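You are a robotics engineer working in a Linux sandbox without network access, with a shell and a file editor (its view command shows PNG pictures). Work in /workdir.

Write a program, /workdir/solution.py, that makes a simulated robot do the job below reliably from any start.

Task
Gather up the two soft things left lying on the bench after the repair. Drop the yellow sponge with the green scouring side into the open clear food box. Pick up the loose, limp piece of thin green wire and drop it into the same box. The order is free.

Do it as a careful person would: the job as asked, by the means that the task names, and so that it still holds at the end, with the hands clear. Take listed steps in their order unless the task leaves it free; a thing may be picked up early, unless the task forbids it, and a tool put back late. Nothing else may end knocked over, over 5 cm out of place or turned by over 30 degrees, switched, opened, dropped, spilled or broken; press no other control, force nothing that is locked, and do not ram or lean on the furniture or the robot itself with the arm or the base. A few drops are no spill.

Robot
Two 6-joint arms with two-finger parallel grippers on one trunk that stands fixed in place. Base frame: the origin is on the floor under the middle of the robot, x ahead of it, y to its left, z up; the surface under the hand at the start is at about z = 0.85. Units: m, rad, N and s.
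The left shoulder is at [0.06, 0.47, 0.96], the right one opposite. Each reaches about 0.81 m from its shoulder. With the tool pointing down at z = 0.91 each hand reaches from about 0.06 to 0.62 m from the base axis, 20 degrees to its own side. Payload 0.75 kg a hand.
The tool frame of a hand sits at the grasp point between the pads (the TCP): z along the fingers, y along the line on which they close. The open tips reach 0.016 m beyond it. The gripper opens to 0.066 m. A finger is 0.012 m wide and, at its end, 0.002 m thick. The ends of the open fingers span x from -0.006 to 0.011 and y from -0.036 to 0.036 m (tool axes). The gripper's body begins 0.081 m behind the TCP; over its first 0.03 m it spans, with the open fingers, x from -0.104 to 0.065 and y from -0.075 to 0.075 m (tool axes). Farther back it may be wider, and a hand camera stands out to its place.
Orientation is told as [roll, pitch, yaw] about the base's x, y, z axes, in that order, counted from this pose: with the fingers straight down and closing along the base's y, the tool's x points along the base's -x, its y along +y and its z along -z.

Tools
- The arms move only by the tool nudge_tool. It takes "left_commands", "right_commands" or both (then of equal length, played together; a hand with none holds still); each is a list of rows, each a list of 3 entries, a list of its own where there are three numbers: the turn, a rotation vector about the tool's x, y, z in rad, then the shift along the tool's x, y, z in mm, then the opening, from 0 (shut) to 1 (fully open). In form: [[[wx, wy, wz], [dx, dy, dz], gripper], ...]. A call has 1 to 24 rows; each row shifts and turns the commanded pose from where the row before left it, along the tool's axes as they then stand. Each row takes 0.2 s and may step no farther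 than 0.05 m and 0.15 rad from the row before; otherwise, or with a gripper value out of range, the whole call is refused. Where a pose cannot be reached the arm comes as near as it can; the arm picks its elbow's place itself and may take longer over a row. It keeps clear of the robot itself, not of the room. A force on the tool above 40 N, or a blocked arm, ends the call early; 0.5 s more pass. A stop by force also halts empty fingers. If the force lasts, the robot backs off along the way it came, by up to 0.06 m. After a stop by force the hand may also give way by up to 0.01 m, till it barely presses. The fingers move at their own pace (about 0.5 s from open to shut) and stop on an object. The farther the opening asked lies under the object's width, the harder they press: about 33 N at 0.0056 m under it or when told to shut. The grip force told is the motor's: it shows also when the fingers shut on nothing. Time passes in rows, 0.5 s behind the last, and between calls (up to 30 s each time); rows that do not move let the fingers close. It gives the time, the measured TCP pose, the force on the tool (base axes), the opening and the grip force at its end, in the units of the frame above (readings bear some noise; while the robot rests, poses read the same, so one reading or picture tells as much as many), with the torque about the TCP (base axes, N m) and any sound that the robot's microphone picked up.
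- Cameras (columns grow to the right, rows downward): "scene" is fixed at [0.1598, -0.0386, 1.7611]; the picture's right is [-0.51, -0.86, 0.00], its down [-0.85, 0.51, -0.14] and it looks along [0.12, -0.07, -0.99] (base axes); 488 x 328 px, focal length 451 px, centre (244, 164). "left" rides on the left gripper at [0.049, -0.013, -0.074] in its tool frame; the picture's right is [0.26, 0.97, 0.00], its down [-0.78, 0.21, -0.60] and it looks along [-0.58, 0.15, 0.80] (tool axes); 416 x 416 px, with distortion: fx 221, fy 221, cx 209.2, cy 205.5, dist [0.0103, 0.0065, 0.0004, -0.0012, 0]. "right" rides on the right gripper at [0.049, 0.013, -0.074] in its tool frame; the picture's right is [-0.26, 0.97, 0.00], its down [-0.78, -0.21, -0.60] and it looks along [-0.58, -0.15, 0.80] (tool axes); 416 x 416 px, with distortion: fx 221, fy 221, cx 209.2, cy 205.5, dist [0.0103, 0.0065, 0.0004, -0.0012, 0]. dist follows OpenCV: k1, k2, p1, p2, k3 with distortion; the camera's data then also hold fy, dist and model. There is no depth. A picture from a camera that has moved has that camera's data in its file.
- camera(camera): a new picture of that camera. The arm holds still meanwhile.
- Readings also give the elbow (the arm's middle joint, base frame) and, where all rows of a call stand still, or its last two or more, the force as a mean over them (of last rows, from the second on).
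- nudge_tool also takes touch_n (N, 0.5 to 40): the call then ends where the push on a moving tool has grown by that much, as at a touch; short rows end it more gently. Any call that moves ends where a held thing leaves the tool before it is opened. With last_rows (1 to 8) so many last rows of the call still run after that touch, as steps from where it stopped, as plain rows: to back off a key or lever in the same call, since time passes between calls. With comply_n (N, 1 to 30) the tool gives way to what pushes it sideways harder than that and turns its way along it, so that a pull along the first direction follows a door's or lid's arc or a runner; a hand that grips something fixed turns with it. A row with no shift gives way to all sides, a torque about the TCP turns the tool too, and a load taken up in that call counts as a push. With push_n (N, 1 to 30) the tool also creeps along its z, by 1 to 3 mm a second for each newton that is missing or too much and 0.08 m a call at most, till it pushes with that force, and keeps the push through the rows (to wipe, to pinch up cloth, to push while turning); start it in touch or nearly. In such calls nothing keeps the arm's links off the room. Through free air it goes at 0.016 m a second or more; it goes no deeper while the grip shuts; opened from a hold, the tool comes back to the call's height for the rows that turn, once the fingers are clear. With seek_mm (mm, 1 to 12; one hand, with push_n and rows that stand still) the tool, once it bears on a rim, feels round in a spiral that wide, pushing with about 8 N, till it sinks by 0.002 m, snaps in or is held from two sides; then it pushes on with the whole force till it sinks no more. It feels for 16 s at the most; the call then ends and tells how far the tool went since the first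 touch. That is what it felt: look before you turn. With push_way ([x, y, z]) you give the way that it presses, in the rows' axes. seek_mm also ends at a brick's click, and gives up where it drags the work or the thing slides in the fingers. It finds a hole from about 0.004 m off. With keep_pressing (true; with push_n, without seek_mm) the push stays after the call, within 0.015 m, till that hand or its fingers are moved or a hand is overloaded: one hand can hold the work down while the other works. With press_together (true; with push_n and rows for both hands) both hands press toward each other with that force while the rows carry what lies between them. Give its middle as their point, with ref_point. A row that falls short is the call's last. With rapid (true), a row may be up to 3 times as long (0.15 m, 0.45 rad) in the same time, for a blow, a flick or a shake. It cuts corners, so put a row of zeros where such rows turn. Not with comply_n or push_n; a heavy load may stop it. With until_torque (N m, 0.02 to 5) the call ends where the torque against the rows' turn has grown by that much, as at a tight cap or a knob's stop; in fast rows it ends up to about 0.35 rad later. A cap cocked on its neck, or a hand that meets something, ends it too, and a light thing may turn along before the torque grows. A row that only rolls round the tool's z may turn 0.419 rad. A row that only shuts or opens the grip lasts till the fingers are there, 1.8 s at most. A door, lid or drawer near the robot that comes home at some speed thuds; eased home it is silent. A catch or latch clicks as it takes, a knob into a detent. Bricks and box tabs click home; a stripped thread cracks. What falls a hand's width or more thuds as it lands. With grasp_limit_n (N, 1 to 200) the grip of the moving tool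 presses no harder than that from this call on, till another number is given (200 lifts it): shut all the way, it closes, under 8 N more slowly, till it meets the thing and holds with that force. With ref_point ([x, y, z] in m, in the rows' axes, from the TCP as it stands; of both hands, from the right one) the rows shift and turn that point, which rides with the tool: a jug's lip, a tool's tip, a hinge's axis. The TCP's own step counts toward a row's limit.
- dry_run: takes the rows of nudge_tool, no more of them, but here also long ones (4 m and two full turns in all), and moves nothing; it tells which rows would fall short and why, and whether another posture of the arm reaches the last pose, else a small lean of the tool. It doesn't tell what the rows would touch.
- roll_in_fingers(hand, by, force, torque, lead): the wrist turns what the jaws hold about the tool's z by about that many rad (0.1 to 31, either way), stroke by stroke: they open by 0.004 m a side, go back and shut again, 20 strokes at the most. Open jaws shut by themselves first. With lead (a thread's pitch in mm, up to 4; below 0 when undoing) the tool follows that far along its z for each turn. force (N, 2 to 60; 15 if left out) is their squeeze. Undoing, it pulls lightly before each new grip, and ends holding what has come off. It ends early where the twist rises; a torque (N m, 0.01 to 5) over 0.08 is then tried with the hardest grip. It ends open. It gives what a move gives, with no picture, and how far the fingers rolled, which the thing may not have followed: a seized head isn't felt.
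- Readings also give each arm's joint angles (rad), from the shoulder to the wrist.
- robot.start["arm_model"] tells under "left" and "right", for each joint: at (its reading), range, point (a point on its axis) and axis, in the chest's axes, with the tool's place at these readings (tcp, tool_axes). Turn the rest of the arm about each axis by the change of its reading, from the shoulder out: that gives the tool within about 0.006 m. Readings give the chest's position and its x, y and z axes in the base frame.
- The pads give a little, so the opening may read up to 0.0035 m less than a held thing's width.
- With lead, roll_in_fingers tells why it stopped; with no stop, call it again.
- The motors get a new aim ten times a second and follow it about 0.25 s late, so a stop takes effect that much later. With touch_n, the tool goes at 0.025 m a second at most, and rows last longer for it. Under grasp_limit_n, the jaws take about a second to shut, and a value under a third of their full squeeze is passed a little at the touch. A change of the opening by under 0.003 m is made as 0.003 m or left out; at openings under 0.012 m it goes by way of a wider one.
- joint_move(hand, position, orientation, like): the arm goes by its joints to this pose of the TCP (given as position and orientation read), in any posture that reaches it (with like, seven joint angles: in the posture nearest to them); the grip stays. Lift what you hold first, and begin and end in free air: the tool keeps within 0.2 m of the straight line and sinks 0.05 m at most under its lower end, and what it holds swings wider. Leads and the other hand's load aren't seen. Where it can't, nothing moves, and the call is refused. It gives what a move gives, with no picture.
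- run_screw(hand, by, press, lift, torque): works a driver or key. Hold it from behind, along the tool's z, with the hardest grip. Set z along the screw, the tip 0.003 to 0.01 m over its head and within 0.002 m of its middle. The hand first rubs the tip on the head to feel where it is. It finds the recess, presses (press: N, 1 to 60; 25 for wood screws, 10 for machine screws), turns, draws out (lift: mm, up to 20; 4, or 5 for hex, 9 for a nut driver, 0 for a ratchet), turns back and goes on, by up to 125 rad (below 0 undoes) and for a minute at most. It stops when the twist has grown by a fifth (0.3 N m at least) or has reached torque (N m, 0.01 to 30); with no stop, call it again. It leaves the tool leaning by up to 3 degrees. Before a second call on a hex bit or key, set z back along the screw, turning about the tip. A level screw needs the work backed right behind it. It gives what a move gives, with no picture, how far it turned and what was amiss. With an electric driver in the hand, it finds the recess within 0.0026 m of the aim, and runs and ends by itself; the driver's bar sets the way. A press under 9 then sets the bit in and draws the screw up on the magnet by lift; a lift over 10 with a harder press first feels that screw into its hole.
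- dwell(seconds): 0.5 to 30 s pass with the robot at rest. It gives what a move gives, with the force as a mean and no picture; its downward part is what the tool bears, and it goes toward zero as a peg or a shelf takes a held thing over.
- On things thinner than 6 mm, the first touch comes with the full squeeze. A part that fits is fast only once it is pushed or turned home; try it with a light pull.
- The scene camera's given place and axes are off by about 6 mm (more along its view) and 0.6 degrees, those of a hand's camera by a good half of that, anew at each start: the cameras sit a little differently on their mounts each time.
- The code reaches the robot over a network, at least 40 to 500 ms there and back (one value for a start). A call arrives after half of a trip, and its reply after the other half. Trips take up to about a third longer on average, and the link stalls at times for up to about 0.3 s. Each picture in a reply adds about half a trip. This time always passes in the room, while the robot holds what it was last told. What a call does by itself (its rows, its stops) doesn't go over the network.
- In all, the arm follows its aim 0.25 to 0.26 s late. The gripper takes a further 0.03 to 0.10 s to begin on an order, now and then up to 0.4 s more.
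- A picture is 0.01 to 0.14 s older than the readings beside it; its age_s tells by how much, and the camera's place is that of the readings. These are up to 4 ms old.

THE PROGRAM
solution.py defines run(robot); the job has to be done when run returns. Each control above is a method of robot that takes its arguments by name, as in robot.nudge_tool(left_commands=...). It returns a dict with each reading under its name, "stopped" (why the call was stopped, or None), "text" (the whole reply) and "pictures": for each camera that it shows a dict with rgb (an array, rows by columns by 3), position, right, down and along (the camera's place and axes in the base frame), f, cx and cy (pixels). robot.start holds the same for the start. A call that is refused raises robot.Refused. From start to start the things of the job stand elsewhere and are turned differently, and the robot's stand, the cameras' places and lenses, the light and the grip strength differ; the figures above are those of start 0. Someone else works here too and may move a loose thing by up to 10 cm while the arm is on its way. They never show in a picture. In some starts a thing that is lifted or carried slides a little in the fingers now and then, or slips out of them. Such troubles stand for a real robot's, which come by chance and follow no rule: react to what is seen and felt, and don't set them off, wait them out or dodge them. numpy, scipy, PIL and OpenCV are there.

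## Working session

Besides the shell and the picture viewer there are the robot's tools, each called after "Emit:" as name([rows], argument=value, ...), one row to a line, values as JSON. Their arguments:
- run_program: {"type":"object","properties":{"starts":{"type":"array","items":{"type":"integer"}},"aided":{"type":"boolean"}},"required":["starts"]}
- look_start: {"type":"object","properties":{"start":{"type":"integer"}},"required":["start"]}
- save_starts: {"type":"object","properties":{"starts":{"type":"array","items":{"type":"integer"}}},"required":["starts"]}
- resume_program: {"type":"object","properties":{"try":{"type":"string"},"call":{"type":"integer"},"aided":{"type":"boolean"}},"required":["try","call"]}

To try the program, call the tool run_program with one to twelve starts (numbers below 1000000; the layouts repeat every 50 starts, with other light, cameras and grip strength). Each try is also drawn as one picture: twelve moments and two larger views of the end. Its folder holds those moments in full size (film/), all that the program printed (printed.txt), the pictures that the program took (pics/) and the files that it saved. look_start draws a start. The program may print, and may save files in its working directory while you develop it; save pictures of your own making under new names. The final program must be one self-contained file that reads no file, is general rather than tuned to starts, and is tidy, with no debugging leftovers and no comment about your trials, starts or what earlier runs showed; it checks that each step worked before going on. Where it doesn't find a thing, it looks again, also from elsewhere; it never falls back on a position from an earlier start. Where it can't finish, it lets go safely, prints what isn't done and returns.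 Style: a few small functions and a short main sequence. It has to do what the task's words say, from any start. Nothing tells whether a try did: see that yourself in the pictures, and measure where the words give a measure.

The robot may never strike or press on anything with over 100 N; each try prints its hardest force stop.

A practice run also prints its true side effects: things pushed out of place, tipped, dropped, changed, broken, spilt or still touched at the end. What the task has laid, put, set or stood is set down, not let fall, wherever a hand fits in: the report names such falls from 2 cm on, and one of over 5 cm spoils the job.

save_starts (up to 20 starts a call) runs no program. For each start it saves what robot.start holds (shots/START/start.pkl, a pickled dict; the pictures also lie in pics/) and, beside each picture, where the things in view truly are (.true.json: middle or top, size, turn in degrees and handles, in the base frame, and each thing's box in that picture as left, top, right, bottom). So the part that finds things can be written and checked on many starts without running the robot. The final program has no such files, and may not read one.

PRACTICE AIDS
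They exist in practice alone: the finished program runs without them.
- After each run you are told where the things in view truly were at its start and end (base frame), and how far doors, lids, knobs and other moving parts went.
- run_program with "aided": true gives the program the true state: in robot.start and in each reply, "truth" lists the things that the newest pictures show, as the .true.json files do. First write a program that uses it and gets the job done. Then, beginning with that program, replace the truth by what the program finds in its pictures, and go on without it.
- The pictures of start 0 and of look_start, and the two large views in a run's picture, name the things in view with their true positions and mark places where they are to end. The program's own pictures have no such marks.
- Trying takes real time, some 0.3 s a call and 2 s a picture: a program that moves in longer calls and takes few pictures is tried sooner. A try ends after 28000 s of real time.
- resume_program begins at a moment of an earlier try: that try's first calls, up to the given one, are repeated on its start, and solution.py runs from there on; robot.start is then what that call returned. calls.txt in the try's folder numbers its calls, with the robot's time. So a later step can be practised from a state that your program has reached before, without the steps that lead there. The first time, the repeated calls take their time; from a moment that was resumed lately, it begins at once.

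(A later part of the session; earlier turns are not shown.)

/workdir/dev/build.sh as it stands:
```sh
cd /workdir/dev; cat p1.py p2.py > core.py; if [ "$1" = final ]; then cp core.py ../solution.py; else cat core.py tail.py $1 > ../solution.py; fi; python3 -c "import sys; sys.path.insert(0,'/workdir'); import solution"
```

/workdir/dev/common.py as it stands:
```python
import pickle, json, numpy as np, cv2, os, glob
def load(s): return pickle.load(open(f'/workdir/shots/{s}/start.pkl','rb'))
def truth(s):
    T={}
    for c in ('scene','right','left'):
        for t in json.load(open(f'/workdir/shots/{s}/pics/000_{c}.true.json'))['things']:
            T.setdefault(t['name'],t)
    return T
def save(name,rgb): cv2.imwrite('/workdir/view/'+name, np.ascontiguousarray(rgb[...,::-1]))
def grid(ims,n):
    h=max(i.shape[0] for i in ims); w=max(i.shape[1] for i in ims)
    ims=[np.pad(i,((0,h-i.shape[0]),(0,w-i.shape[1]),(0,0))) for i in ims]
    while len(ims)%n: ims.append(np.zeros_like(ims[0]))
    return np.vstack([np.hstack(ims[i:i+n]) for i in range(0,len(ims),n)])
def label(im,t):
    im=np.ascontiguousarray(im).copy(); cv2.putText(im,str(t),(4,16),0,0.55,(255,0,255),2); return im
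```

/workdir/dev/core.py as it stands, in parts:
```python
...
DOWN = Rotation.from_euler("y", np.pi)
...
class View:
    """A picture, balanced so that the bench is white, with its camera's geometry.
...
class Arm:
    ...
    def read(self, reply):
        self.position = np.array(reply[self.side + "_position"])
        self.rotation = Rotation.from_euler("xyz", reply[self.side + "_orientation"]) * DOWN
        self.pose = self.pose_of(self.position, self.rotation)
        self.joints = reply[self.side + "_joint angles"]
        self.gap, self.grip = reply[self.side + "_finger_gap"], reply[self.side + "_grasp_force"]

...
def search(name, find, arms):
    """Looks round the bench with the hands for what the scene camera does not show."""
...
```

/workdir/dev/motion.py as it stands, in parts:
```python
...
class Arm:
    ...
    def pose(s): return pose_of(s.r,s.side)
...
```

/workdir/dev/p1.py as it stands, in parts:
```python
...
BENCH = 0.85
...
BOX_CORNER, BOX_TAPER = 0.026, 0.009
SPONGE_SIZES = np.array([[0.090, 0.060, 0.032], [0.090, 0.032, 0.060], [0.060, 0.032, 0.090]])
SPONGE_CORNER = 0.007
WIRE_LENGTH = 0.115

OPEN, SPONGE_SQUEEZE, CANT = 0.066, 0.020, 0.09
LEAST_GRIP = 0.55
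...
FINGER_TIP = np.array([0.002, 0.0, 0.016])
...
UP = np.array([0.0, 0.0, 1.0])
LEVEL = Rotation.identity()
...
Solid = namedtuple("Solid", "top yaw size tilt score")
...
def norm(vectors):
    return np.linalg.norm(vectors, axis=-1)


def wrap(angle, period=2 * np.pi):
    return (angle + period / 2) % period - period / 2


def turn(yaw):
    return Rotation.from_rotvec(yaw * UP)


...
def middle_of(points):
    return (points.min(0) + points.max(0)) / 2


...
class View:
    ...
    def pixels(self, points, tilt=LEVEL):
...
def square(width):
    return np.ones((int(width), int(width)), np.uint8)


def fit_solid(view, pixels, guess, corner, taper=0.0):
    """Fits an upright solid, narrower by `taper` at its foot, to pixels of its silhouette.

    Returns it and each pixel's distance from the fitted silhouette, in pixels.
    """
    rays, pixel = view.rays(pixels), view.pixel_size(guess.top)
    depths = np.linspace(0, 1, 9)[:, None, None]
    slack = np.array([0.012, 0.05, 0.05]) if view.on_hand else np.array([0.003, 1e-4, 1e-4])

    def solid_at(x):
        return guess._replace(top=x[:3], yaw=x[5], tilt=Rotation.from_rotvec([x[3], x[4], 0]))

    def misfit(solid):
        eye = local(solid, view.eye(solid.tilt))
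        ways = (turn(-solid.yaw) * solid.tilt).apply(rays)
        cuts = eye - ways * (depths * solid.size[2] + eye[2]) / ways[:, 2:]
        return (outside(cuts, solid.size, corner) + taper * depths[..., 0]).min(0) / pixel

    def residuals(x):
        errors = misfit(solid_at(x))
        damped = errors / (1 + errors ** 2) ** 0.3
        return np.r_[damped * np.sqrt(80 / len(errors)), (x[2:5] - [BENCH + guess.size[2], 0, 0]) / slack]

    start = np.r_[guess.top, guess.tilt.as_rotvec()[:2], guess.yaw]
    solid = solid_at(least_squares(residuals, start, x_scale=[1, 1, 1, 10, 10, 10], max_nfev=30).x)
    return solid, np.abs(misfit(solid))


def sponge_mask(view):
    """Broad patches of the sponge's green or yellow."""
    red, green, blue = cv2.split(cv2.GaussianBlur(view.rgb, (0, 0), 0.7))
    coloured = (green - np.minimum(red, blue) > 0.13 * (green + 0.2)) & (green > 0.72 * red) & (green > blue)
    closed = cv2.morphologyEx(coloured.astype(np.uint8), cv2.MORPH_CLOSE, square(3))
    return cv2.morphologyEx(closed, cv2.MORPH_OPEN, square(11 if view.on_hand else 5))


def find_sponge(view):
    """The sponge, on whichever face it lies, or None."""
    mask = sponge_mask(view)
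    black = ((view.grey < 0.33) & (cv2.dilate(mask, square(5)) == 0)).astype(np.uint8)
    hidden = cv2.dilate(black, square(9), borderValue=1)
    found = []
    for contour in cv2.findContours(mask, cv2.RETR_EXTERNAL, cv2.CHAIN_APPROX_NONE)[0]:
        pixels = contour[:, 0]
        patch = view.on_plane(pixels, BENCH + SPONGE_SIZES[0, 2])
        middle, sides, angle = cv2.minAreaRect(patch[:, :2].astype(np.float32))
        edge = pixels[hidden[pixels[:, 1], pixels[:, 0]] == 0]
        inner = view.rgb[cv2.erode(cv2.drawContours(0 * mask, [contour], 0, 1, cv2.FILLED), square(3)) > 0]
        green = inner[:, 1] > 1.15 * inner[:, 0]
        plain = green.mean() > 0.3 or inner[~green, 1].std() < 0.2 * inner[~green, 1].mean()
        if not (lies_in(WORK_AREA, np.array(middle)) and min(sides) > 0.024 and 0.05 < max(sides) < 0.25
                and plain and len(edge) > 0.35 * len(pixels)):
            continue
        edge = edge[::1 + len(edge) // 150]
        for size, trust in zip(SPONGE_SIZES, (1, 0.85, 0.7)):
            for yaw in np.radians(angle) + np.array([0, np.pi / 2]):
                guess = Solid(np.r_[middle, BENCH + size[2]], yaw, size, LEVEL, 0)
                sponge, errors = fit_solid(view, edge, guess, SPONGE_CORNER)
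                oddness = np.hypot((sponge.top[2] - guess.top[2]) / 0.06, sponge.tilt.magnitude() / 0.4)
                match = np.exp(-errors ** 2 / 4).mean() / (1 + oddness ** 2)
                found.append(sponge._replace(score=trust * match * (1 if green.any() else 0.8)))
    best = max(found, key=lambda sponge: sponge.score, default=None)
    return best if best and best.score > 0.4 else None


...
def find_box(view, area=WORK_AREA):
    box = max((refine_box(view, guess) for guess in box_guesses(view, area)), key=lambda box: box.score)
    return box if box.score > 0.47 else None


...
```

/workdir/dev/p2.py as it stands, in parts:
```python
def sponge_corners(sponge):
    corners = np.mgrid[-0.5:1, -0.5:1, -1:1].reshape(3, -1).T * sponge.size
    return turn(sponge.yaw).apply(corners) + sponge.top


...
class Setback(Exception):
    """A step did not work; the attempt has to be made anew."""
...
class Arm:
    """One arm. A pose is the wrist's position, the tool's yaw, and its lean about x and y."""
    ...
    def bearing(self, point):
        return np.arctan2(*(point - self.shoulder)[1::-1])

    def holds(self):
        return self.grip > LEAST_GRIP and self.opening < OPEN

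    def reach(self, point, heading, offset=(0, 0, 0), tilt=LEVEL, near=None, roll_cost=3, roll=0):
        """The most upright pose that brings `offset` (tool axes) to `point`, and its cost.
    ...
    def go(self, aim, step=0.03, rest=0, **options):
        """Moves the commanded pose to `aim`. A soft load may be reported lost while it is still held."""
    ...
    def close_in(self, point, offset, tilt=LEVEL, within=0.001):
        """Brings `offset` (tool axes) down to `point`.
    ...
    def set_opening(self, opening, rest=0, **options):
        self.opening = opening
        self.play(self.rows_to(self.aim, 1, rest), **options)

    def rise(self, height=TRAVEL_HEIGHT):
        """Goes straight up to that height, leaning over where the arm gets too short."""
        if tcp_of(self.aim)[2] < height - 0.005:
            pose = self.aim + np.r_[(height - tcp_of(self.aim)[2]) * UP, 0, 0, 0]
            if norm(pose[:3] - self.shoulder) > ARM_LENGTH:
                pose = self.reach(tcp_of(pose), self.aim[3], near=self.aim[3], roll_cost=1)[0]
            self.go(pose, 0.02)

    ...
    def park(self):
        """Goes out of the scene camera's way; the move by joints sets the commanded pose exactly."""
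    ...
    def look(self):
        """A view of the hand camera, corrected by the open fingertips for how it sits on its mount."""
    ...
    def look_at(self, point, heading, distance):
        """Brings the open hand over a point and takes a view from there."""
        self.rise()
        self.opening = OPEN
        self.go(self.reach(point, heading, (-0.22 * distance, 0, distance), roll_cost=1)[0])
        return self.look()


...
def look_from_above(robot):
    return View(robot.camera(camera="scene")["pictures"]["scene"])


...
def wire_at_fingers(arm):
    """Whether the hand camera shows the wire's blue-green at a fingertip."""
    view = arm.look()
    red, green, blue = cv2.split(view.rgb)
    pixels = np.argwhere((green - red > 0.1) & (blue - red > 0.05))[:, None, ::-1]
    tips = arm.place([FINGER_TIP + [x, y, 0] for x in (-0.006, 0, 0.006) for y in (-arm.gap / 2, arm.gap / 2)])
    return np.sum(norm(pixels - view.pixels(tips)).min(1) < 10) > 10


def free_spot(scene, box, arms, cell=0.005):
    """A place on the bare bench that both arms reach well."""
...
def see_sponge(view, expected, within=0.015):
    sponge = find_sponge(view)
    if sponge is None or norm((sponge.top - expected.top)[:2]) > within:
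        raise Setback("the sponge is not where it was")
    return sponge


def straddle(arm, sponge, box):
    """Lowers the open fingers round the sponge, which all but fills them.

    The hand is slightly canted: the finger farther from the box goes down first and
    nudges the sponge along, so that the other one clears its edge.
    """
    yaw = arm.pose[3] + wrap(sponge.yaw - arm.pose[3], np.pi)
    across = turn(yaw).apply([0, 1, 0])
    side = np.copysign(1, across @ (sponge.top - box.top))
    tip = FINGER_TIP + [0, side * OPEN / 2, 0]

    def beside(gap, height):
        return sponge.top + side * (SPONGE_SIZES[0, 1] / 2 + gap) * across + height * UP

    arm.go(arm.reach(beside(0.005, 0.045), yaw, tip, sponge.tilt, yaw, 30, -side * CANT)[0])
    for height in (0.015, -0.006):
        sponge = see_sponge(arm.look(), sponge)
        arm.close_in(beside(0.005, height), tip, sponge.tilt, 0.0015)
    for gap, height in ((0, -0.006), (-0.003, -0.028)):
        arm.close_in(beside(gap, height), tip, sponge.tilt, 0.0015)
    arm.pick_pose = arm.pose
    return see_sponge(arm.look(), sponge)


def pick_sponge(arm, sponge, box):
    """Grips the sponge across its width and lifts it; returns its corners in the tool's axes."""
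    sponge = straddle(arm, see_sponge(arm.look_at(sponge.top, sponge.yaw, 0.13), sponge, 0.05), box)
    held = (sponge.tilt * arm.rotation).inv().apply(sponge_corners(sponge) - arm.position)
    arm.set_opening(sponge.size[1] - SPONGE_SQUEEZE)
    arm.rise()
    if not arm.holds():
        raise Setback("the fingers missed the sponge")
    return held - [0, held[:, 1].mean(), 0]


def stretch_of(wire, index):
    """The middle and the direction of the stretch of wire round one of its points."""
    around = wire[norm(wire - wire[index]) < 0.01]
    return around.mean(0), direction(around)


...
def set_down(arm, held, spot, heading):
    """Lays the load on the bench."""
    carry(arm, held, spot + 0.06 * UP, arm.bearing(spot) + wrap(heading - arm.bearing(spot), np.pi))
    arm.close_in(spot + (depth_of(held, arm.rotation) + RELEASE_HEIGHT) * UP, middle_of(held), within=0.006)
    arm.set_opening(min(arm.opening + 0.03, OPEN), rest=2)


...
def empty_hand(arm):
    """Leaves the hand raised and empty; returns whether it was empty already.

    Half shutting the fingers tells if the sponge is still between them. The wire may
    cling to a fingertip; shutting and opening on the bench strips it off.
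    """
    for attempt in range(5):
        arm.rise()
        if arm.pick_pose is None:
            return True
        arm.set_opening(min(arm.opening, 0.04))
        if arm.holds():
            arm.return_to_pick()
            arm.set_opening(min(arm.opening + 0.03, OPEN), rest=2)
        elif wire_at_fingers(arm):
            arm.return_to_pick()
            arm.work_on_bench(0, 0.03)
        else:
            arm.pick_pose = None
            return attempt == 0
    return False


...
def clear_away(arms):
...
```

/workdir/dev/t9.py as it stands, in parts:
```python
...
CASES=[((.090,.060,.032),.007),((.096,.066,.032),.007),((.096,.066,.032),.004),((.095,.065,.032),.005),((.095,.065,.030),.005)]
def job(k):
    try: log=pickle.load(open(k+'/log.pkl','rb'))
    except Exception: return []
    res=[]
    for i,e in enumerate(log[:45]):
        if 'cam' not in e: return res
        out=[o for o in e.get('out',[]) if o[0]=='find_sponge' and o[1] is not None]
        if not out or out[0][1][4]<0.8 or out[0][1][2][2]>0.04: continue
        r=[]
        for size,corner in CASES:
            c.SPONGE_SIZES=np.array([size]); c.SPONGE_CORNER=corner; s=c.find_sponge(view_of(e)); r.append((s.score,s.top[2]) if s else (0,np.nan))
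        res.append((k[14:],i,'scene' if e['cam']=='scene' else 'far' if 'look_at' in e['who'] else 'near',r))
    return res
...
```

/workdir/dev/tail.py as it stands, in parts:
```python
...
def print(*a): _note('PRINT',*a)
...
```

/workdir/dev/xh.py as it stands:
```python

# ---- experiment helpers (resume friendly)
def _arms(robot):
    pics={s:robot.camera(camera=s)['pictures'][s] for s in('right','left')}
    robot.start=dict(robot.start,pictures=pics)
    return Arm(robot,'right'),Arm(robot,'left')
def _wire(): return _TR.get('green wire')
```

View /workdir/view/a.png

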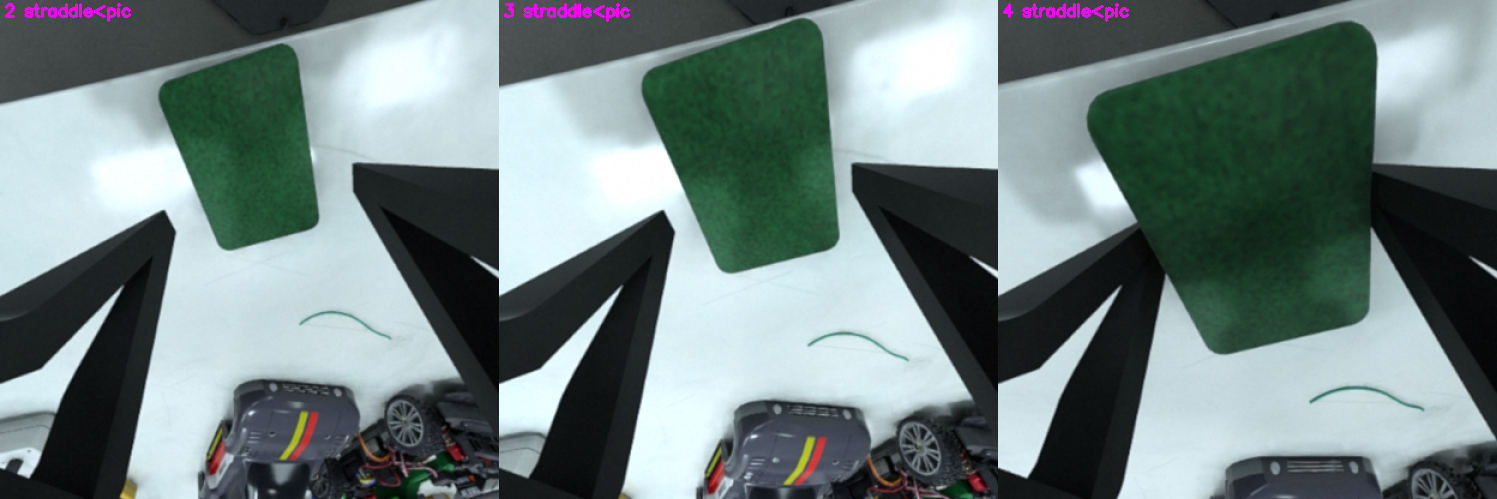

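```bash
cd /workdir/dev; python3 - <<'E'
s=open('p1.py').read()
s=s.replace('''def fit_solid(view, pixels, guess, corner, taper=0.0):
    """Fits an upright solid, narrower by `taper` at its foot, to pixels of its silhouette.

    Returns it and each pixel's distance from the fitted silhouette, in pixels.''','''def fit_solid(view, pixels, guess, corner, taper=0.0, inset=0.0):
    """Fits an upright solid, narrower by `taper` at its foot, to pixels `inset` within its silhouette.

    Returns it and each pixel's error, in pixels.''')
s=s.replace("taper * depths[..., 0]).min(0) / pixel","taper * depths[..., 0]).min(0) / pixel + inset")
s=s.replace("fit_solid(view, edge, guess, SPONGE_CORNER)","fit_solid(view, edge, guess, SPONGE_CORNER, inset=INSET)")
s=s.replace("SPONGE_SIZES = np.array([[0.090, 0.060, 0.032], [0.090, 0.032, 0.060], [0.060, 0.032, 0.090]])","INSET=0.5\nSPONGE_SIZES = np.array([[0.096, 0.066, 0.032], [0.096, 0.032, 0.066], [0.066, 0.032, 0.096]])")
open('p1.py','w').write(s)
s=open('t9.py').read()
s=s.replace(s[s.index('CASES='):s.index('def job')],"CASES=[((.096,.066,.032),.009,0),((.096,.066,.032),.009,0.5),((.096,.066,.032),.009,1),((.096,.066,.032),.011,1),((.095,.065,.032),.009,0.7),((.094,.064,.032),.009,0.5)]\n").replace("for size,corner in CASES:","for size,corner,c.INSET in CASES:")
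open('t9.py','w').write(s)
E
sh build.sh; time python3 t9.py
```

```text
scene 45 mean [0.755 0.891 0.954 0.961 0.952 0.956] p10 [0.66 0.81 0.91 0.93 0.91 0.92] z [0.8778 0.8782 0.8808 0.881  0.8803 0.8804] sd [0.0014 0.0014 0.0014 0.0014 0.0013 0.0013]
far 51 mean [0.917 0.933 0.943 0.933 0.945 0.946] p10 [0.89 0.91 0.93 0.92 0.93 0.93] z [0.8776 0.8799 0.8824 0.8825 0.8835 0.8852] sd [0.0034 0.0033 0.0031 0.0031 0.003  0.0029]
near 172 mean [0.905 0.915 0.924 0.875 0.928 0.929] p10 [0.86 0.87 0.89 0.8  0.89 0.89] z [0.8817 0.883  0.8841 0.8844 0.8852 0.8864] sd [0.0032 0.003  0.003  0.003  0.0029 0.0028]
real	0m37.078s
user	1m5.267s
sys	0m3.779s
```

```bash
cd /workdir/dev; python3 - <<'E'
s=open('p1.py').read()
s=s.replace("INSET=0.5\n","").replace("inset=INSET","inset=0.8").replace("SPONGE_CORNER = 0.007","SPONGE_CORNER = 0.0085")
s=s.replace("OPEN, SPONGE_SQUEEZE, CANT = 0.066, 0.020, 0.09","OPEN, CANT = 0.066, 0.07\nSPONGE_GRIPS = 0.042, 0.016     # lying flat, lying on its side")
open('p1.py','w').write(s)
s=open('p2.py').read()
a=s.index('def straddle'); b=s.index('def stretch_of')
s=s[:a]+'''def straddle(arm, sponge, box):
    """Lowers the open fingers round the sponge, which is as wide as they are; returns it as last seen.

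    The hand is slightly canted and comes down at a slant: the lower finger nudges the
    sponge along, so that the other one just clears its edge.
    """
    yaw = arm.pose[3] + wrap(sponge.yaw - arm.pose[3], np.pi)
    across = turn(yaw).apply([0, 1, 0])
    side = np.copysign(1, across @ (sponge.top - box.top))
    tip = FINGER_TIP + [0, side * OPEN / 2, 0]

    def beside(gap, height):
        return sponge.top + side * (OPEN / 2 + gap) * across + height * UP

    arm.go(arm.reach(beside(0.007, 0.045), yaw, tip, sponge.tilt, yaw, 30, -side * CANT)[0])
    for height in (0.015, 0.002):
        sponge = see_sponge(arm.look(), sponge)
        arm.close_in(beside(0.007, height), tip, sponge.tilt, 0.0015)
    for gap, depth in ((0.002, 0.003), (-0.003, 0.008), (-0.005, 0.025)):
        arm.close_in(beside(gap, -depth), tip, sponge.tilt, 0.002)
    return sponge


def pick_sponge(arm, sponge, box):
    """Grips the sponge across its width and lifts it; returns its corners in the tool's axes."""
    sponge = straddle(arm, see_sponge(arm.look_at(sponge.top, sponge.yaw, 0.13), sponge, 0.05), box)
    held = (sponge.tilt * arm.rotation).inv().apply(sponge_corners(sponge) - arm.position)
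    for opening in SPONGE_GRIPS:
        if not arm.holds():
            arm.set_opening(opening)
    arm.pick_pose = arm.pose
    arm.rise()
    if not arm.holds():
        raise Setback("the fingers missed the sponge")
    return held - [0, held[:, 1].mean(), 0]


'''+s[b:]
s=s.replace('''    pixels = np.argwhere((green - red > 0.1) & (blue - red > 0.05))[:, None, ::-1]
''','''    bare = cv2.dilate(sponge_mask(view), square(7)) == 0
    pixels = np.argwhere(bare & (green - red > 0.1) & (blue - red > 0.05))[:, None, ::-1]
''')
s=s.replace("arm.set_opening(min(arm.opening, 0.04))","arm.set_opening(min(arm.opening, SPONGE_GRIPS[0]))")
open('p2.py','w').write(s)
open('x4.py','w').write('''
_straddle=straddle; _ST={}
def straddle(arm,sponge,box):
    o=_straddle(arm,sponge,box); _ST.update(tr=_TR['sponge'],og=arm.grip,s=o.score); return o
def _run(robot):
    arms=[Arm(robot,'right'),Arm(robot,'left')]; clear_away(arms); rs=np.random.RandomState(3)
    scene=look_from_above(robot); box,sponge=find_box(scene),find_sponge(scene); out=[]; home=np.r_[sponge.top[:2],BENCH]
    mid=free_spot(scene,box,arms); arm=arms[0]
    f=lambda:f"{arm.gap*1000:.0f}/{arm.grip:.1f}"
    for k in range(12):
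        g=''; _ST.clear()
        try:
            p0=np.array(_TR['sponge'][0])
            try: held=pick_sponge(arm,sponge,box)
            finally:
                if _ST: g=f"{arm.side[0]} pic{len(_LOG)-1} lean{np.degrees(arm.pick_pose[4:]).round().astype(int)} push{norm(np.array(_ST['tr'][0])-p0)*1000:.0f} top{_ST['tr'][2]} og{_ST['og']} s{_ST['s']:.2f} {f()}"
            g+=f" held{(middle_of(held)*1000).round().astype(int)} skew{(_TR['sponge'][2]-_TR['sponge'][0][2])*1000:.0f}"
            if k<7: spot,heading,nxt=home,rs.uniform(0,np.pi),arms[0]
            else: nxt=arms[arms[0] is arm]; spot,heading=mid,nxt.bearing(mid)
            set_down(arm,held,spot,heading); g+='' if empty_hand(arm) else ' WEDGED'; g+=f" end{norm((np.array(_TR['sponge'][0])-spot)[:2])*1000:.0f} {_TR['sponge'][2]}"
            if nxt is not arm: arm.park()
            arm=nxt; sponge=Solid(spot+0.032*UP,heading,SPONGE_SIZES[0],LEVEL,1); out.append(g)
        except Setback as e:
            out.append(f'ERR {arm.side[0]} pic{len(_LOG)-1} {g} '+str(e)[:90]); clear_away(arms); sponge=find_sponge(look_from_above(robot))
            if sponge is None: break
    open('res.txt','w').write('\\n'.join(out)+'\\n')
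    clear_away(arms); look_from_above(robot)
''')
E
sh build.sh "xh.py x4.py"
```

```text
(no output)
```

Emit:
run_program(starts=[2,16,17], aided=true)

```text
start 2: the program ran to its end; ended at 296 s after 263 calls; force stops 0; side effects: none; picture: runs/029_start2/film.png
truly, at the start (base frame, m): sponge middle [0.357, -0.137, 0.866]; food box middle [0.471, 0.025, 0.88], turned 51.0 degrees; green wire middle [0.563, -0.118, 0.851]
truly, at the end (base frame, m): sponge middle [0.42, 0.14, 0.897]; food box middle [0.471, 0.025, 0.88], turned 51.0 degrees; green wire middle [0.563, -0.118, 0.851]
truly, parts that move: front left wheel turns from 0 (shut) to 360 (open) degrees: -0 at the start, -0 to -0 on the way, -0 at the end; servo lead turns from 0 (shut) to 50 (open) degrees: -0 at the start, -0 to -0 on the way, 0 at the end; suspension arm turns from 0 (shut) to 7 (open) degrees: -0 at the start, -0 to -0 on the way, -0 at the end; servo lead turns from 0 (shut) to 50 (open) degrees: -0 at the start, -0 to -0 on the way, -0 at the end; servo lead turns from 0 (shut) to 50 (open) degrees: 0 at the start, 0 to 0 on the way, 0 at the end; throttle slider slides from 0 (shut) to 40 (open) mm: -0 at the start, -0 to -0 on the way, -0 at the end; servo lead turns from 0 (shut) to 50 (open) degrees: -0 at the start, -0 to -0 on the way, -0 at the end; pickup wheel turns from 0 (shut) to 360 (open) degrees: -0 at the start, -0 to -0 on the way, -0 at the end

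start 16: the program ran to its end; ended at 313 s after 236 calls; force stops 0; side effects: none; picture: runs/029_start16/film.png
truly, at the start (base frame, m): sponge middle [0.562, -0.335, 0.866]; food box middle [0.518, 0.024, 0.88], turned -172.0 degrees; green wire middle [0.563, -0.218, 0.851]
truly, at the end (base frame, m): sponge middle [0.411, -0.092, 0.883]; food box middle [0.518, 0.024, 0.88], turned -172.0 degrees; green wire middle [0.563, -0.218, 0.851]
truly, parts that move: servo lead turns from 0 (shut) to 50 (open) degrees: -0 at the start, -0 to -0 on the way, -0 at the end; front left wheel turns from 0 (shut) to 360 (open) degrees: -0 at the start, -0 to -0 on the way, -0 at the end; transmitter power switch slides from 0 (shut) to 12 (open) mm: 0 at the start, 0 to 0 on the way, 0 at the end; suspension arm turns from 0 (shut) to 7 (open) degrees: -0 at the start, -0 to -0 on the way, -0 at the end; rear left wheel turns from 0 (shut) to 360 (open) degrees: -0 at the start, -0 to -0 on the way, -0 at the end; steering wheel turns from 0 (shut) to 90 (open) degrees: 45 at the start, 45 to 45 on the way, 45 at the end; motor fan turns from 0 (shut) to 360 (open) degrees: -0 at the start, -0 to -0 on the way, -0 at the end; suspension arm turns from 0 (shut) to 7 (open) degrees: -0 at the start, -0 to -0 on the way, -0 at the end

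start 17: the program ran to its end; ended at 333 s after 297 calls; force stops 0; side effects: none; picture: runs/029_start17/film.png
truly, at the start (base frame, m): sponge middle [0.332, -0.184, 0.866]; food box middle [0.391, 0.098, 0.88], turned -14.0 degrees; green wire middle [0.513, -0.118, 0.851]
truly, at the end (base frame, m): sponge middle [0.341, -0.028, 0.883]; food box middle [0.391, 0.098, 0.88], turned -14.0 degrees; green wire middle [0.513, -0.118, 0.851]; throttle slider middle [0.587, -0.492, 0.892], slid to -0.0 (shut 0.0, open 0.04); transmitter power switch middle [0.595, -0.538, 0.892], slid to 0.0 (shut 0.0, open 0.012); steering wheel middle [0.607, -0.6, 0.894], turned to 45.0 degrees (shut 0.0, open 90.0)
truly, parts that move: throttle slider slides from 0 (shut) to 40 (open) mm: -0 at the start, -0 to -0 on the way, -0 at the end; transmitter power switch slides from 0 (shut) to 12 (open) mm: 0 at the start, 0 to 0 on the way, 0 at the end; steering wheel turns from 0 (shut) to 90 (open) degrees: 45 at the start, 45 to 45 on the way, 45 at the end; front left wheel turns from 0 (shut) to 360 (open) degrees: -0 at the start, -0 to -0 on the way, -0 at the end; servo lead turns from 0 (shut) to 50 (open) degrees: -0 at the start, -0 to -0 on the way, -0 at the end; servo lead turns from 0 (shut) to 50 (open) degrees: 0 at the start, 0 to 0 on the way, 0 at the end; suspension arm turns from 0 (shut) to 7 (open) degrees: -0 at the start, -0 to -0 on the way, -0 at the end; servo lead turns from 0 (shut) to 50 (open) degrees: -0 at the start, -0 to -0 on the way, -0 at the end
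```

```bash
cd /workdir; for s in 2 16 17; do echo == $s; cat runs/029_start$s/res.txt; done
```

```text
== 2
r pic3 lean[-2 -6] push6 top0.882 og0.1 s0.95 44/6.0 held[ 3  0 11] skew18 end3 0.882
r pic7 lean[-1 -6] push6 top0.882 og0.2 s0.96 44/6.1 held[ 1  0 11] skew18 end2 0.882
r pic11 lean[ 4 -4] push7 top0.882 og0.1 s0.95 44/5.7 held[ 2  0 12] skew18 WEDGED end7 0.882
r pic15 lean[ 4 -8] push6 top0.882 og0.1 s0.95 44/5.2 held[ 2  0 14] skew19 end5 0.882
r pic19 lean[-1 -5] push6 top0.882 og0.1 s0.95 44/6.1 held[ 2  0 11] skew19 end5 0.882
r pic23 lean[ 8 -2] push4 top0.882 og0.2 s0.95 44/5.9 held[ 1  0 12] skew19 end3 0.882
r pic27 lean[ 8 -2] push4 top0.882 og0.4 s0.94 44/5.7 held[ 1  0 12] skew19 end3 0.882
r pic31 lean[6 4] push22 top0.915 og0.0 s0.93 19/10.7 held[ 0  0 10] skew34 end40 0.947
ERR l pic33  the sponge is not where it was
ERR l pic37  the sponge is not where it was
ERR l pic40  the sponge is not where it was
l pic44 lean[-5  0] push0 top0.945 og0.0 s0.54 18/6.1 held[ 2  0 45] skew48 end7 0.945
== 16
r pic3 lean[2 7] push3 top0.882 og0.1 s0.93 42/5.2 held[ 3  0 12] skew20 end5 0.882
ERR r pic7 r pic7 lean[ 2 -7] push3 top0.887 og0.6 s0.93 42/0.0 stopped in row 6 (right hand): the held thing left the tool; the commanded pose is now the
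r pic12 lean[ 2 -7] push6 top0.894 og0.7 s0.93 42/5.1 held[ 3  0 10] skew29 end17 0.882
r pic16 lean[ 8 -6] push6 top0.882 og0.0 s0.94 41/6.8 held[ 1  0 11] skew18 end0 0.882
r pic20 lean[7 7] push4 top0.882 og0.3 s0.91 41/6.7 held[2 0 8] skew23 end19 0.882
r pic24 lean[11  6] push21 top0.917 og1.4 s0.91 18/12.9 held[ 2  0 12] skew39 end6 0.915
r pic28 lean[ 6 -4] push0 top0.915 og0.2 s0.71 17/8.2 held[ 2  0 28] skew33 end9 0.915
r pic32 lean[ 0 -4] push0 top0.915 og0.1 s0.71 17/7.9 held[ 3  0 26] skew33 end9 0.915
ERR l pic34  the sponge is not where it was
ERR l pic36  the sponge is not where it was
ERR l pic38  the sponge is not where it was
ERR l pic40  the sponge is not where it was
== 17
r pic3 lean[ 7 -2] push20 top0.92 og0.0 s0.93 19/11.8 held[ 1  0 10] skew33 end5 0.915
ERR r pic7  the sponge is not where it was
r pic11 lean[ 7 -6] push0 top0.915 og0.1 s0.67 18/8.5 held[ 2  0 27] skew33 end13 0.915
r pic15 lean[10 -8] push0 top0.915 og0.0 s0.73 18/8.2 held[ 2  0 29] skew32 end13 0.915
r pic19 lean[5 2] push0 top0.915 og0.0 s0.77 18/6.8 held[ 2  0 29] skew35 end9 0.915
r pic23 lean[ 7 -5] push6 top0.916 og0.4 s0.59 18/9.7 held[1 0 8] skew34 end9 0.915
r pic27 lean[ 1 -6] push0 top0.915 og0.1 s0.69 18/8.2 held[ 2  0 26] skew33 end8 0.915
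r pic31 lean[6 0] push0 top0.915 og0.2 s0.80 18/7.1 held[ 2  0 28] skew33 end3 0.915
l pic35 lean[ -7 -12] push0 top0.915 og0.1 s0.57 18/9.0 held[ 2  0 23] skew33 end6 0.915
r pic39 lean[11 -1] push0 top0.915 og0.1 s0.71 18/7.2 held[ 3  0 26] skew34 end10 0.915
l pic43 lean[-10 -10] push0 top0.915 og0.0 s0.59 18/8.9 held[ 2  0 22] skew33 end8 0.915
ERR r pic46  the sponge is not where it was
```

```bash
cd /workdir; f(){ awk "/ PIC $2 /{p=1} p{print; n++} n>=$3{exit}" runs/029_start$1/notes.txt | cut -c1-120; echo; }; f 17 2 22; f 16 7 18;  f 16 24 22; f 2 31 18
```

```text
9 PIC 2 right straddle<straddle
     find_sponge top[ 331 -181  877] yaw7.3 tilt[-1.8  1.1] h32 s0.95
10 t14.9 r close_in<straddle [ 334.7 -186.8  918. ] [ 4 -3  8] Fz 7.4 gap 0.0661 0.0  
11 t15.8 r close_in<straddle [ 334.1 -189.3  911.2] [ 4 -3  7] Fz 6.7 gap 0.0661 0.1  
12 PIC 3 right straddle<straddle
     find_sponge top[ 330 -182  878] yaw7.3 tilt[-2.2  1.5] h32 s0.93
13 t16.9 r close_in<straddle [ 332.5 -188.5  901.3] [ 4 -3  8] Fz 6.0 gap 0.0661 0.0  
14 t17.7 r close_in<straddle [ 332.2 -188.7  897.8] [ 4 -2  8] Fz 7.3 gap 0.0661 0.0  
15 t18.5 r close_in<straddle [ 331.8 -184.2  894.5] [ 5 -3  7] Fz 7.7 gap 0.0661 0.1  
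      TRUE sponge (0.332, -0.182, 0.869) 0.889
16 t19.3 r close_in<straddle [ 331.9 -183.4  892.9] [ 5 -3  7] Fz 8.3 gap 0.0661 0.1  
      TRUE sponge (0.332, -0.181, 0.87) 0.891
17 t20.1 r close_in<straddle [ 332.1 -179.5  890.2] [ 6 -3  7] Fz 7.3 gap 0.0661 0.1  
      TRUE sponge (0.332, -0.178, 0.873) 0.898
18 t20.9 r close_in<straddle [ 331.6 -179.6  888.6] [ 6 -3  7] Fz 9.1 gap 0.0661 0.0  
      TRUE sponge (0.332, -0.178, 0.873) 0.899
19 t21.9 r close_in<straddle [ 330.4 -177.6  873.9] [ 7 -2  8] Fz 7.2 gap 0.0661 0.0  
      TRUE sponge (0.331, -0.188, 0.885) 0.92
20 t22.7 r close_in<straddle [ 330.7 -178.6  871.5] [ 7 -2  8] Fz 6.3 gap 0.0661 0.0  
      TRUE sponge (0.332, -0.191, 0.885) 0.92
21 t23.8 r set_opening<pick_sponge [ 330.7 -178.7  870.9] [ 7 -3  8] Fz 7.1 gap 0.0422 0.0  
      TRUE sponge (0.33, -0.177, 0.883) 0.915

38 PIC 7 right straddle<straddle
     find_sponge top[ 570 -331  886] yaw100.9 tilt[-3.5 -1.2] h32 s0.93
39 t49.3 r close_in<straddle [ 561.9 -329.4  915.2] [ -4   0 102] Fz 4.9 gap 0.0655 0.1  
40 t50.2 r close_in<straddle [ 561.7 -328.3  911.4] [ -4  -1 102] Fz 5.4 gap 0.0655 0.0  
41 t51.2 r close_in<straddle [ 561.  -329.2  908.1] [ -4   0 102] Fz 5.3 gap 0.0655 0.0  
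42 t52.2 r close_in<straddle [ 565.2 -328.4  903.2] [ -6   0 102] Fz 4.7 gap 0.0655 0.0  
43 t53.2 r close_in<straddle [ 571.3 -327.5  900.8] [ -7   0 102] Fz 5.3 gap 0.0655 0.0  
      TRUE sponge (0.572, -0.33, 0.866) 0.882
44 t54.2 r close_in<straddle [ 570.7 -327.8  899.4] [ -7   0 102] Fz 6.1 gap 0.0655 0.1  
45 t55.3 r close_in<straddle [ 572.9 -326.6  888.7] [ -7   0 102] Fz 8.6 gap 0.0659 0.9  
      TRUE sponge (0.572, -0.329, 0.866) 0.883
46 t56.3 r close_in<straddle [ 572.6 -326.9  883.4] [ -7   0 102] Fz 9.3 gap 0.0659 0.6  
      TRUE sponge (0.571, -0.329, 0.868) 0.887
47 t57.5 r set_opening<pick_sponge [ 572.2 -326.9  881.8] [ -7   0 102] Fz 10.4 gap 0.0437 5.6  
      TRUE sponge (0.573, -0.329, 0.869) 0.89
48 t59.9 r rise<pick_sponge [ 570.4 -327.2  954.5] [ -5   0 102] Fz 2.3 gap 0.0418 0.0 stopped in row 6 (right hand): th
      TRUE sponge (0.577, -0.329, 0.866) 0.882
49 t61.2 r rise<empty_hand [ 568.3 -328.   986.7] [ -4   0 102] Fz -8.6 gap 0.0418 0.0  

140 PIC 24 right straddle<straddle
     find_sponge top[ 582 -332  882] yaw79.1 tilt[-4.5  0.3] h32 s0.91
141 t174.8 r close_in<straddle [ 589.8 -333.2  906.2] [  4 -10  80] Fz 5.5 gap 0.0659 0.1  
142 t175.8 r close_in<straddle [ 590.3 -333.7  902.4] [  4 -10  80] Fz 3.6 gap 0.0659 0.1  
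143 t176.8 r close_in<straddle [ 587.2 -333.6  898.2] [  5 -10  80] Fz 2.8 gap 0.0659 0.0  
144 t177.7 r close_in<straddle [ 580.7 -330.8  894.5] [  7 -10  79] Fz 0.0 gap 0.0659 0.2  
      TRUE sponge (0.578, -0.33, 0.871) 0.892
145 t179.2 r close_in<straddle [ 580.7 -330.5  885.4] [  7 -10  79] Fz 6.9 gap 0.0659 0.4  
      TRUE sponge (0.578, -0.33, 0.869) 0.89
146 t180.2 r close_in<straddle [ 579.  -330.6  878.7] [  7 -10  79] Fz 6.5 gap 0.0659 1.4  
      TRUE sponge (0.57, -0.331, 0.882) 0.917
147 t181.3 r set_opening<pick_sponge [ 578.5 -330.4  874.4] [  8 -10  79] Fz 1.9 gap 0.0418 0.1  
      TRUE sponge (0.574, -0.331, 0.883) 0.915
148 t182.5 r set_opening<pick_sponge [ 578.5 -330.8  874. ] [ 8 -9 79] Fz 5.5 gap 0.0178 13.6  
      TRUE sponge (0.579, -0.333, 0.882) 0.916
149 t185.3 r rise<pick_sponge [ 578.  -332.2  976.7] [ 0  0 80] Fz -8.5 gap 0.0185 12.9  
      TRUE sponge (0.578, -0.332, 0.987) 1.026
150 t188.7 r carry<set_down [ 566.6 -333.4  973.8] [ -1   1 -18] Fz 5.0 gap 0.0185 12.5  
      TRUE sponge (0.567, -0.332, 0.984) 1.021
151 t190.5 r close_in<set_down [ 564.6 -333.7  926.4] [ -1   1 -18] Fz 2.1 gap 0.0185 11.7  
      TRUE sponge (0.565, -0.333, 0.937) 0.973
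152 t191.6 r close_in<set_down [ 567.6 -332.3  916.7] [  0   0 -18] Fz 4.9 gap 0.0185 12.8  

189 PIC 31 right straddle<straddle
     find_sponge top[ 366 -135  877] yaw20.9 tilt[ 0.5 -0.4] h32 s0.93
190 t201.8 r close_in<straddle [ 371.2 -141.3  904.8] [ 6  1 20] Fz 5.6 gap 0.0659 0.1  
191 t202.6 r close_in<straddle [ 370.9 -142.6  899. ] [ 5  2 20] Fz 4.6 gap 0.0659 0.0  
192 t203.4 r close_in<straddle [ 369.6 -139.4  895.6] [ 6  1 20] Fz 6.3 gap 0.0659 0.1  
193 t204.2 r close_in<straddle [ 369.1 -139.2  893.2] [ 6  1 20] Fz 6.1 gap 0.0659 0.2  
194 t204.9 r close_in<straddle [ 367.1 -133.4  890.8] [ 8  1 20] Fz 6.2 gap 0.0659 0.0  
      TRUE sponge (0.364, -0.129, 0.871) 0.892
195 t205.9 r close_in<straddle [ 368.2 -130.2  879.1] [ 8  1 20] Fz 8.9 gap 0.0659 0.8  
      TRUE sponge (0.363, -0.125, 0.874) 0.902
196 t206.7 r close_in<straddle [ 365.8 -131.1  874. ] [ 9  1 20] Fz 7.7 gap 0.0659 0.4  
      TRUE sponge (0.36, -0.12, 0.884) 0.919
197 t207.5 r close_in<straddle [ 365.5 -133.3  871.2] [ 8  2 20] Fz 2.4 gap 0.0652 0.0  
      TRUE sponge (0.361, -0.118, 0.883) 0.915
198 t208.5 r set_opening<pick_sponge [ 366.7 -135.6  869.7] [ 7  2 21] Fz 4.4 gap 0.0421 0.0  
      TRUE sponge (0.366, -0.129, 0.883) 0.916
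199 t210.0 r set_opening<pick_sponge [ 366.8 -135.9  869.2] [ 7  2 21] Fz 3.7 gap 0.0194 10.8  
      TRUE sponge (0.368, -0.135, 0.883) 0.916
```

```bash
cd /workdir/dev; grep -h "pick_wire" ../runs/016_start4/notes.txt | head -20 | cut -c1-140; cat > t10.py <<'E'
from common import *; import core as c
from core import *
import re
for d in sorted(glob.glob('/workdir/runs/01[4-8]*')):
    L=open(d+'/notes.txt').read().split('\n'); zs=[]; est=[]
    for i,l in enumerate(L):
        m=re.match(r'\d+ t[\d.]+ (\w) (\S+) \[([^]]*)\] \[([^]]*)\] Fz (\S+) gap (\S+)',l)
        if m and 'pick_wire' in m.group(2) and float(m.group(6))<0.004 and float(m.group(3).split()[2])<885:
            r=np.radians([float(x) for x in m.group(4).split()]); R=Rotation.from_euler('xyz',r)*DOWN
            zs.append(f"{m.group(1)}{float(m.group(3).split()[2])+1000*min(R.apply([[.011,0,.016],[-.006,0,.016]])[:,2])-850:.1f}")
        m=re.match(r'\d+ PIC \d+ (\w)\w+ pick_sponge',l)
        if m:
            for k in (1,2):
                n=re.search(r'find_sponge top\[([^]]*)\].*s(\S+)',L[i+k])
                if n and float(n.group(2))>0.8: est.append(f"{m.group(1)}{int(n.group(1).split()[2])-882-6}")
    print(d[14:],' '.join(zs[:3]),'|',' '.join(est[:12]))
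E
python3 t10.py
```

```text
6 t11.9 r look_at<pick_wire [ 478.5 -101.4  977.5] [ 0 -7 41] Fz -5.9 gap 0.066 0.1  
7 PIC 1 right look_at<pick_wire
8 t13.5 r pick_wire<fetch [511.8 -62.  902.6] [  0 -14  43] Fz -1.0 gap 0.0206 0.0  
9 PIC 2 right pick_wire<fetch
10 t14.7 r close_in<pick_wire [514.6 -53.8 891.2] [  1 -17  43] Fz 5.1 gap 0.0206 0.1  
11 t15.4 r close_in<pick_wire [512.7 -54.1 884.5] [  1 -16  43] Fz 4.6 gap 0.0206 0.0  
12 t16.2 r close_in<pick_wire [512.8 -55.6 882.3] [  1 -16  43] Fz 2.6 gap 0.0206 0.0  
13 PIC 3 right pick_wire<fetch
14 t17.1 r close_in<pick_wire [512.7 -56.  878.2] [  1 -16  43] Fz 4.0 gap 0.0206 0.1  
15 t19.4 r pick_wire<fetch [513.7 -54.8 869.7] [  1 -16  43] Fz 9.2 gap 0.0206 0.1  
16 t21.4 r set_opening<pick_wire [518.2 -57.7 869.4] [  0 -16  43] Fz 7.2 gap 0.002 1.9  
33 t48.9 l look_at<pick_wire [328.4 -10.  976.5] [  3  -5 -86] Fz -7.5 gap 0.066 0.1  
34 PIC 6 left look_at<pick_wire
35 t50.3 l pick_wire<fetch [328.2 -45.3 901.9] [  1  -6 -89] Fz -2.7 gap 0.0202 0.1  
36 PIC 7 left pick_wire<fetch
37 t51.5 l close_in<pick_wire [332.9 -55.  894.8] [  3  -9 -89] Fz 5.6 gap 0.0202 0.0  
38 t52.5 l close_in<pick_wire [331.5 -51.  885.2] [  3  -8 -89] Fz 5.7 gap 0.0202 0.0  
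39 t53.2 l close_in<pick_wire [330.8 -50.5 882.4] [  3  -8 -89] Fz 6.3 gap 0.0202 0.0  
40 PIC 8 left pick_wire<fetch
41 t54.1 l close_in<pick_wire [333.  -50.  878.6] [  3  -8 -89] Fz 5.2 gap 0.0202 0.1  
014_start0 r-0.7 | r-3 r-4 r-4 r-5 r-4 r-4 r-4 r-5 r-3 r-4 r-4 r-5
014_start4 r1.4 l2.8 | r-3 r-3 r-3 r-4 l5 l4 l4 l5 l5 l4 l5 l5
014_start53 r-0.2 | r-3 r-4 r-4 r-5
015_start0  | 
016_start0 r-0.4 r0.4 r0.2 | r-3 r-4 r-4 r-3 r-3 r-4 r-3
016_start16 r-0.0 r1.0 r0.3 | r0 r-1 r-2 r-2 r0 r-1 r-1 r-1 r0 r-1 r-2 r-1
016_start17 r1.2 l3.9 l4.0 | r-2 r-3 r-3 r-3 r-3 r-3 r-4 l2 l1 l0 l-1
016_start2 r-1.1 | r-3 r-3 r-3 r-1 r-3 r-4 r-4 r-1 r-3 r-4 r-4
016_start22 r-1.3 | r-2 r-3 r-3 r-4
016_start25 r0.2 r1.1 l-3.1 | r-1 r-2 r-2 r-3 r0 r-2 r-2 r-3 l-5 l-5 l-5 l-6
016_start4 r1.0 l2.5 | r-1 r-2 r-2 r-3 l-1 l-2 l-2
016_start9 r0.8 l1.0 | r-4 r-4 r-5 r-5 l-2 l-2 l-3 l2 l2 l2
017_start0  | 
018_start0  | 
018_start1  | 
018_start10  | 
018_start3  | 
018_start5  | 
018_start6  | 
018_start7  | 
018_start8  | 
```

```bash
cd /workdir/dev; cat > t11.py <<'E'
from common import *; import core as c
from core import *
class R: pass
out={'right':[], 'left':[]}
for s in range(35):
    st=load(s); r=R(); r.start=st
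    for side in out:
        r.camera=lambda camera,st=st: st
        a=Arm(r,side); v=a.look()
        d=a.rotation.inv().apply(v.origin-np.array(st['pictures'][side]['position']))
        if norm(d)>0: out[side].append(d*1000)
for k,A in out.items():
    A=np.array(A); print(k,len(A),np.median(A,0).round(2),A.mean(0).round(2),A.std(0).round(2))
print('logs')
for d in sorted(glob.glob('/workdir/runs/016*')+glob.glob('/workdir/runs/029*')):
    log=pickle.load(open(d+'/log.pkl','rb')); st=load(int(d.split('start')[1])%50); r=R(); r.start=st; txt=d[14:]
    for side in out:
        a=Arm(r,side); D=[]; Z=[]
        for e in log[:40]:
            if e['cam']!=side: continue
            a.read(e['read']); r.camera=lambda camera,e=e: dict(pictures={side:e['pic']}); v=a.look()
            D.append(a.rotation.inv().apply(v.origin-np.array(e['pic']['position']))*1000)
            o=[o for o in e.get('out',[]) if o[0]=='find_sponge' and o[1] is not None]
            if o and o[0][1][4]>0.8 and o[0][1][2][2]<0.04 and 'look_at' not in e['who'] and len(Z)<6:
                s1=find_sponge(v); s0=find_sponge(View(e['pic'],a.position))
                if s1 and s0: Z.append((s0.top[2]*1000-882,s1.top[2]*1000-882))
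        if Z: txt+=f" | {side[0]} corr{np.round(D[-1],1)} raw,corrected {np.median(Z,0).round(1)}"
    print(txt)
E
python3 t11.py
```

```text
right 27 [-1.73 -1.03  1.51] [-1.19 -0.99  1.39] [2.28 2.22 3.52]
left 31 [-0.3  -0.01  0.24] [-0.46  0.15  0.41] [2.95 2.31 3.21]
logs
016_start0 | r corr[-0.4 -2.9  3.9] raw,corrected [-0.8 -4.7]
016_start16 | r corr[0. 0. 0.] raw,corrected [-2.6 -2.6]
016_start17 | r corr[-3.6 -3.8  6.2] raw,corrected [ 2.3 -4.1] | l corr[-4.8  2.8 -0.1] raw,corrected [-0.5  0.4]
016_start2 | r corr[-4.6  0.2  7.7] raw,corrected [ 4.5 -2.7]
016_start22 | r corr[-0.4 -0.   7.3] raw,corrected [ 3.5 -3.9]
016_start25 | r corr[-2.  -4.5  5.4] raw,corrected [ 2.4 -2.8] | l corr[ 1.5 -1.1  3.6] raw,corrected [-2.4 -5.9]
016_start4 | r corr[-2.9 -2.4  0.2] raw,corrected [-3.  -3.3] | l corr[-3.2  4.3  6.4] raw,corrected [ 3.8 -1.8]
016_start9 | r corr[ 0.7  0.9 -0.6] raw,corrected [-6.  -5.4]
029_start16 | r corr[-1.6 -0.9  0.6] raw,corrected [-2.   4.1]
029_start17 | r corr[-3.6 -3.7  6.1] raw,corrected [ 2.2 -4.7]
029_start2 | r corr[-4.5  0.2  7.5] raw,corrected [ 4.5 -3.2]
```

```bash
cd /workdir/dev; cat > t12.py <<'E'
from common import *; import core as c
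from core import *
import sys
class R: pass
ims=[]
for d in ['/workdir/runs/029_start16','/workdir/runs/016_start16','/workdir/runs/029_start17']:
    log=pickle.load(open(d+'/log.pkl','rb')); st=load(int(d.split('start')[1])%50); r=R(); r.start=st
    a=Arm(r,'right'); n=0
    for i,e in enumerate(log[:22]):
        if e['cam']!='right': continue
        a.read(e['read']); r.camera=lambda camera,e=e: dict(pictures={'right':e['pic']}); k=[len(x) for x in a.corner_pixels]; v=a.look()
        if a.gap>OPEN-.001 and a.position[2]>BENCH+.08:
            print(d[14:],i,a.gap,[np.round(x[-1],1) if len(x)>m else None for x,m in zip(a.corner_pixels,k)],np.round(a.rotation.inv().apply(v.origin-np.array(e['pic']['position']))*1000,1))
            if n<3:
                n+=1; im=cv2.resize(e['pic']['rgb'][110:210,110:320],None,fx=2.3,fy=2.3,interpolation=cv2.INTER_CUBIC)
                for x,m in zip(a.corner_pixels,k):
                    if len(x)>m: cv2.circle(im,tuple(((x[-1]+.5-[110,110])*2.3).astype(int)),2,(255,0,0),-1)
                ims.append(label(im,i))
save('a.png',grid(ims,3))
E
python3 t12.py
```

```text
029_start16 1 0.0659 [array([150.1, 160.6]), array([282.6, 136.9])] [0. 0. 0.]
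029_start16 2 0.0659 [array([136.1, 173.9]), array([282.9, 136.6])] [ 0.  -2.5 -5.8]
029_start16 5 0.0655 [None, array([282.6, 136.9])] [ 0.1 -2.4 -5.9]
029_start16 6 0.0655 [None, array([282.6, 136.9])] [ 0.1 -2.4 -5.9]
029_start16 10 0.0659 [None, array([282.6, 136.9])] [ 0.1 -2.4 -5.9]
029_start16 11 0.0659 [None, array([282.6, 136.9])] [ 0.1 -2.4 -5.9]
029_start16 14 0.0659 [array([135.9, 173.6]), array([284.1, 136.4])] [-1.5 -1.   0.5]
029_start16 18 0.0659 [None, array([282.6, 136.9])] [-1.5 -1.   0.5]
029_start16 19 0.0659 [None, array([282.9, 136.9])] [-1.5 -1.   0.5]
016_start16 1 0.0659 [array([136.1, 173.6]), array([282.9, 136.6])] [-1.6 -1.1  0.6]
016_start16 5 0.0659 [None, array([282.9, 136.9])] [-1.6 -1.1  0.6]
016_start16 9 0.0659 [array([135.9, 173.6]), array([282.9, 136.4])] [-1.6 -1.   0.7]
029_start17 1 0.0661 [array([136.6, 174.9]), array([295.4, 135.6])] [-4.2 -4.2  7.1]
029_start17 2 0.0661 [array([136.9, 175.1]), array([293.4, 136.6])] [-3.8 -4.   6.6]
029_start17 5 0.0661 [array([136.9, 175.1]), None] [-3.8 -4.   6.6]
029_start17 6 0.0661 [array([136.6, 175.1]), None] [-3.8 -4.   6.7]
029_start17 7 0.0661 [array([136.6, 175.1]), None] [-3.9 -3.9  6.7]
029_start17 9 0.0661 [array([136.6, 175.1]), None] [-3.9 -3.9  6.7]
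029_start17 10 0.0661 [array([136.6, 175.1]), None] [-3.9 -3.9  6.7]
029_start17 11 0.0661 [array([136.6, 175.1]), None] [-3.9 -3.9  6.7]
029_start17 13 0.0661 [array([136.4, 175.1]), None] [-3.9 -3.9  6.7]
029_start17 14 0.0661 [array([136.9, 175.1]), array([268.1, 112.9])] [-3.8 -3.7  6.2]
029_start17 15 0.0661 [array([136.9, 175.1]), None] [-3.8 -3.7  6.2]
029_start17 17 0.0657 [array([136.9, 174.9]), None] [-3.8 -3.7  6.2]
029_start17 18 0.0657 [array([136.9, 174.9]), array([293.1, 136.9])] [-3.7 -3.7  6.2]
029_start17 19 0.0657 [array([136.9, 174.9]), array([293.1, 136.9])] [-3.5 -3.7  6.1]
029_start17 21 0.0657 [array([137.1, 175.1]), None] [-3.5 -3.7  6. ]
```

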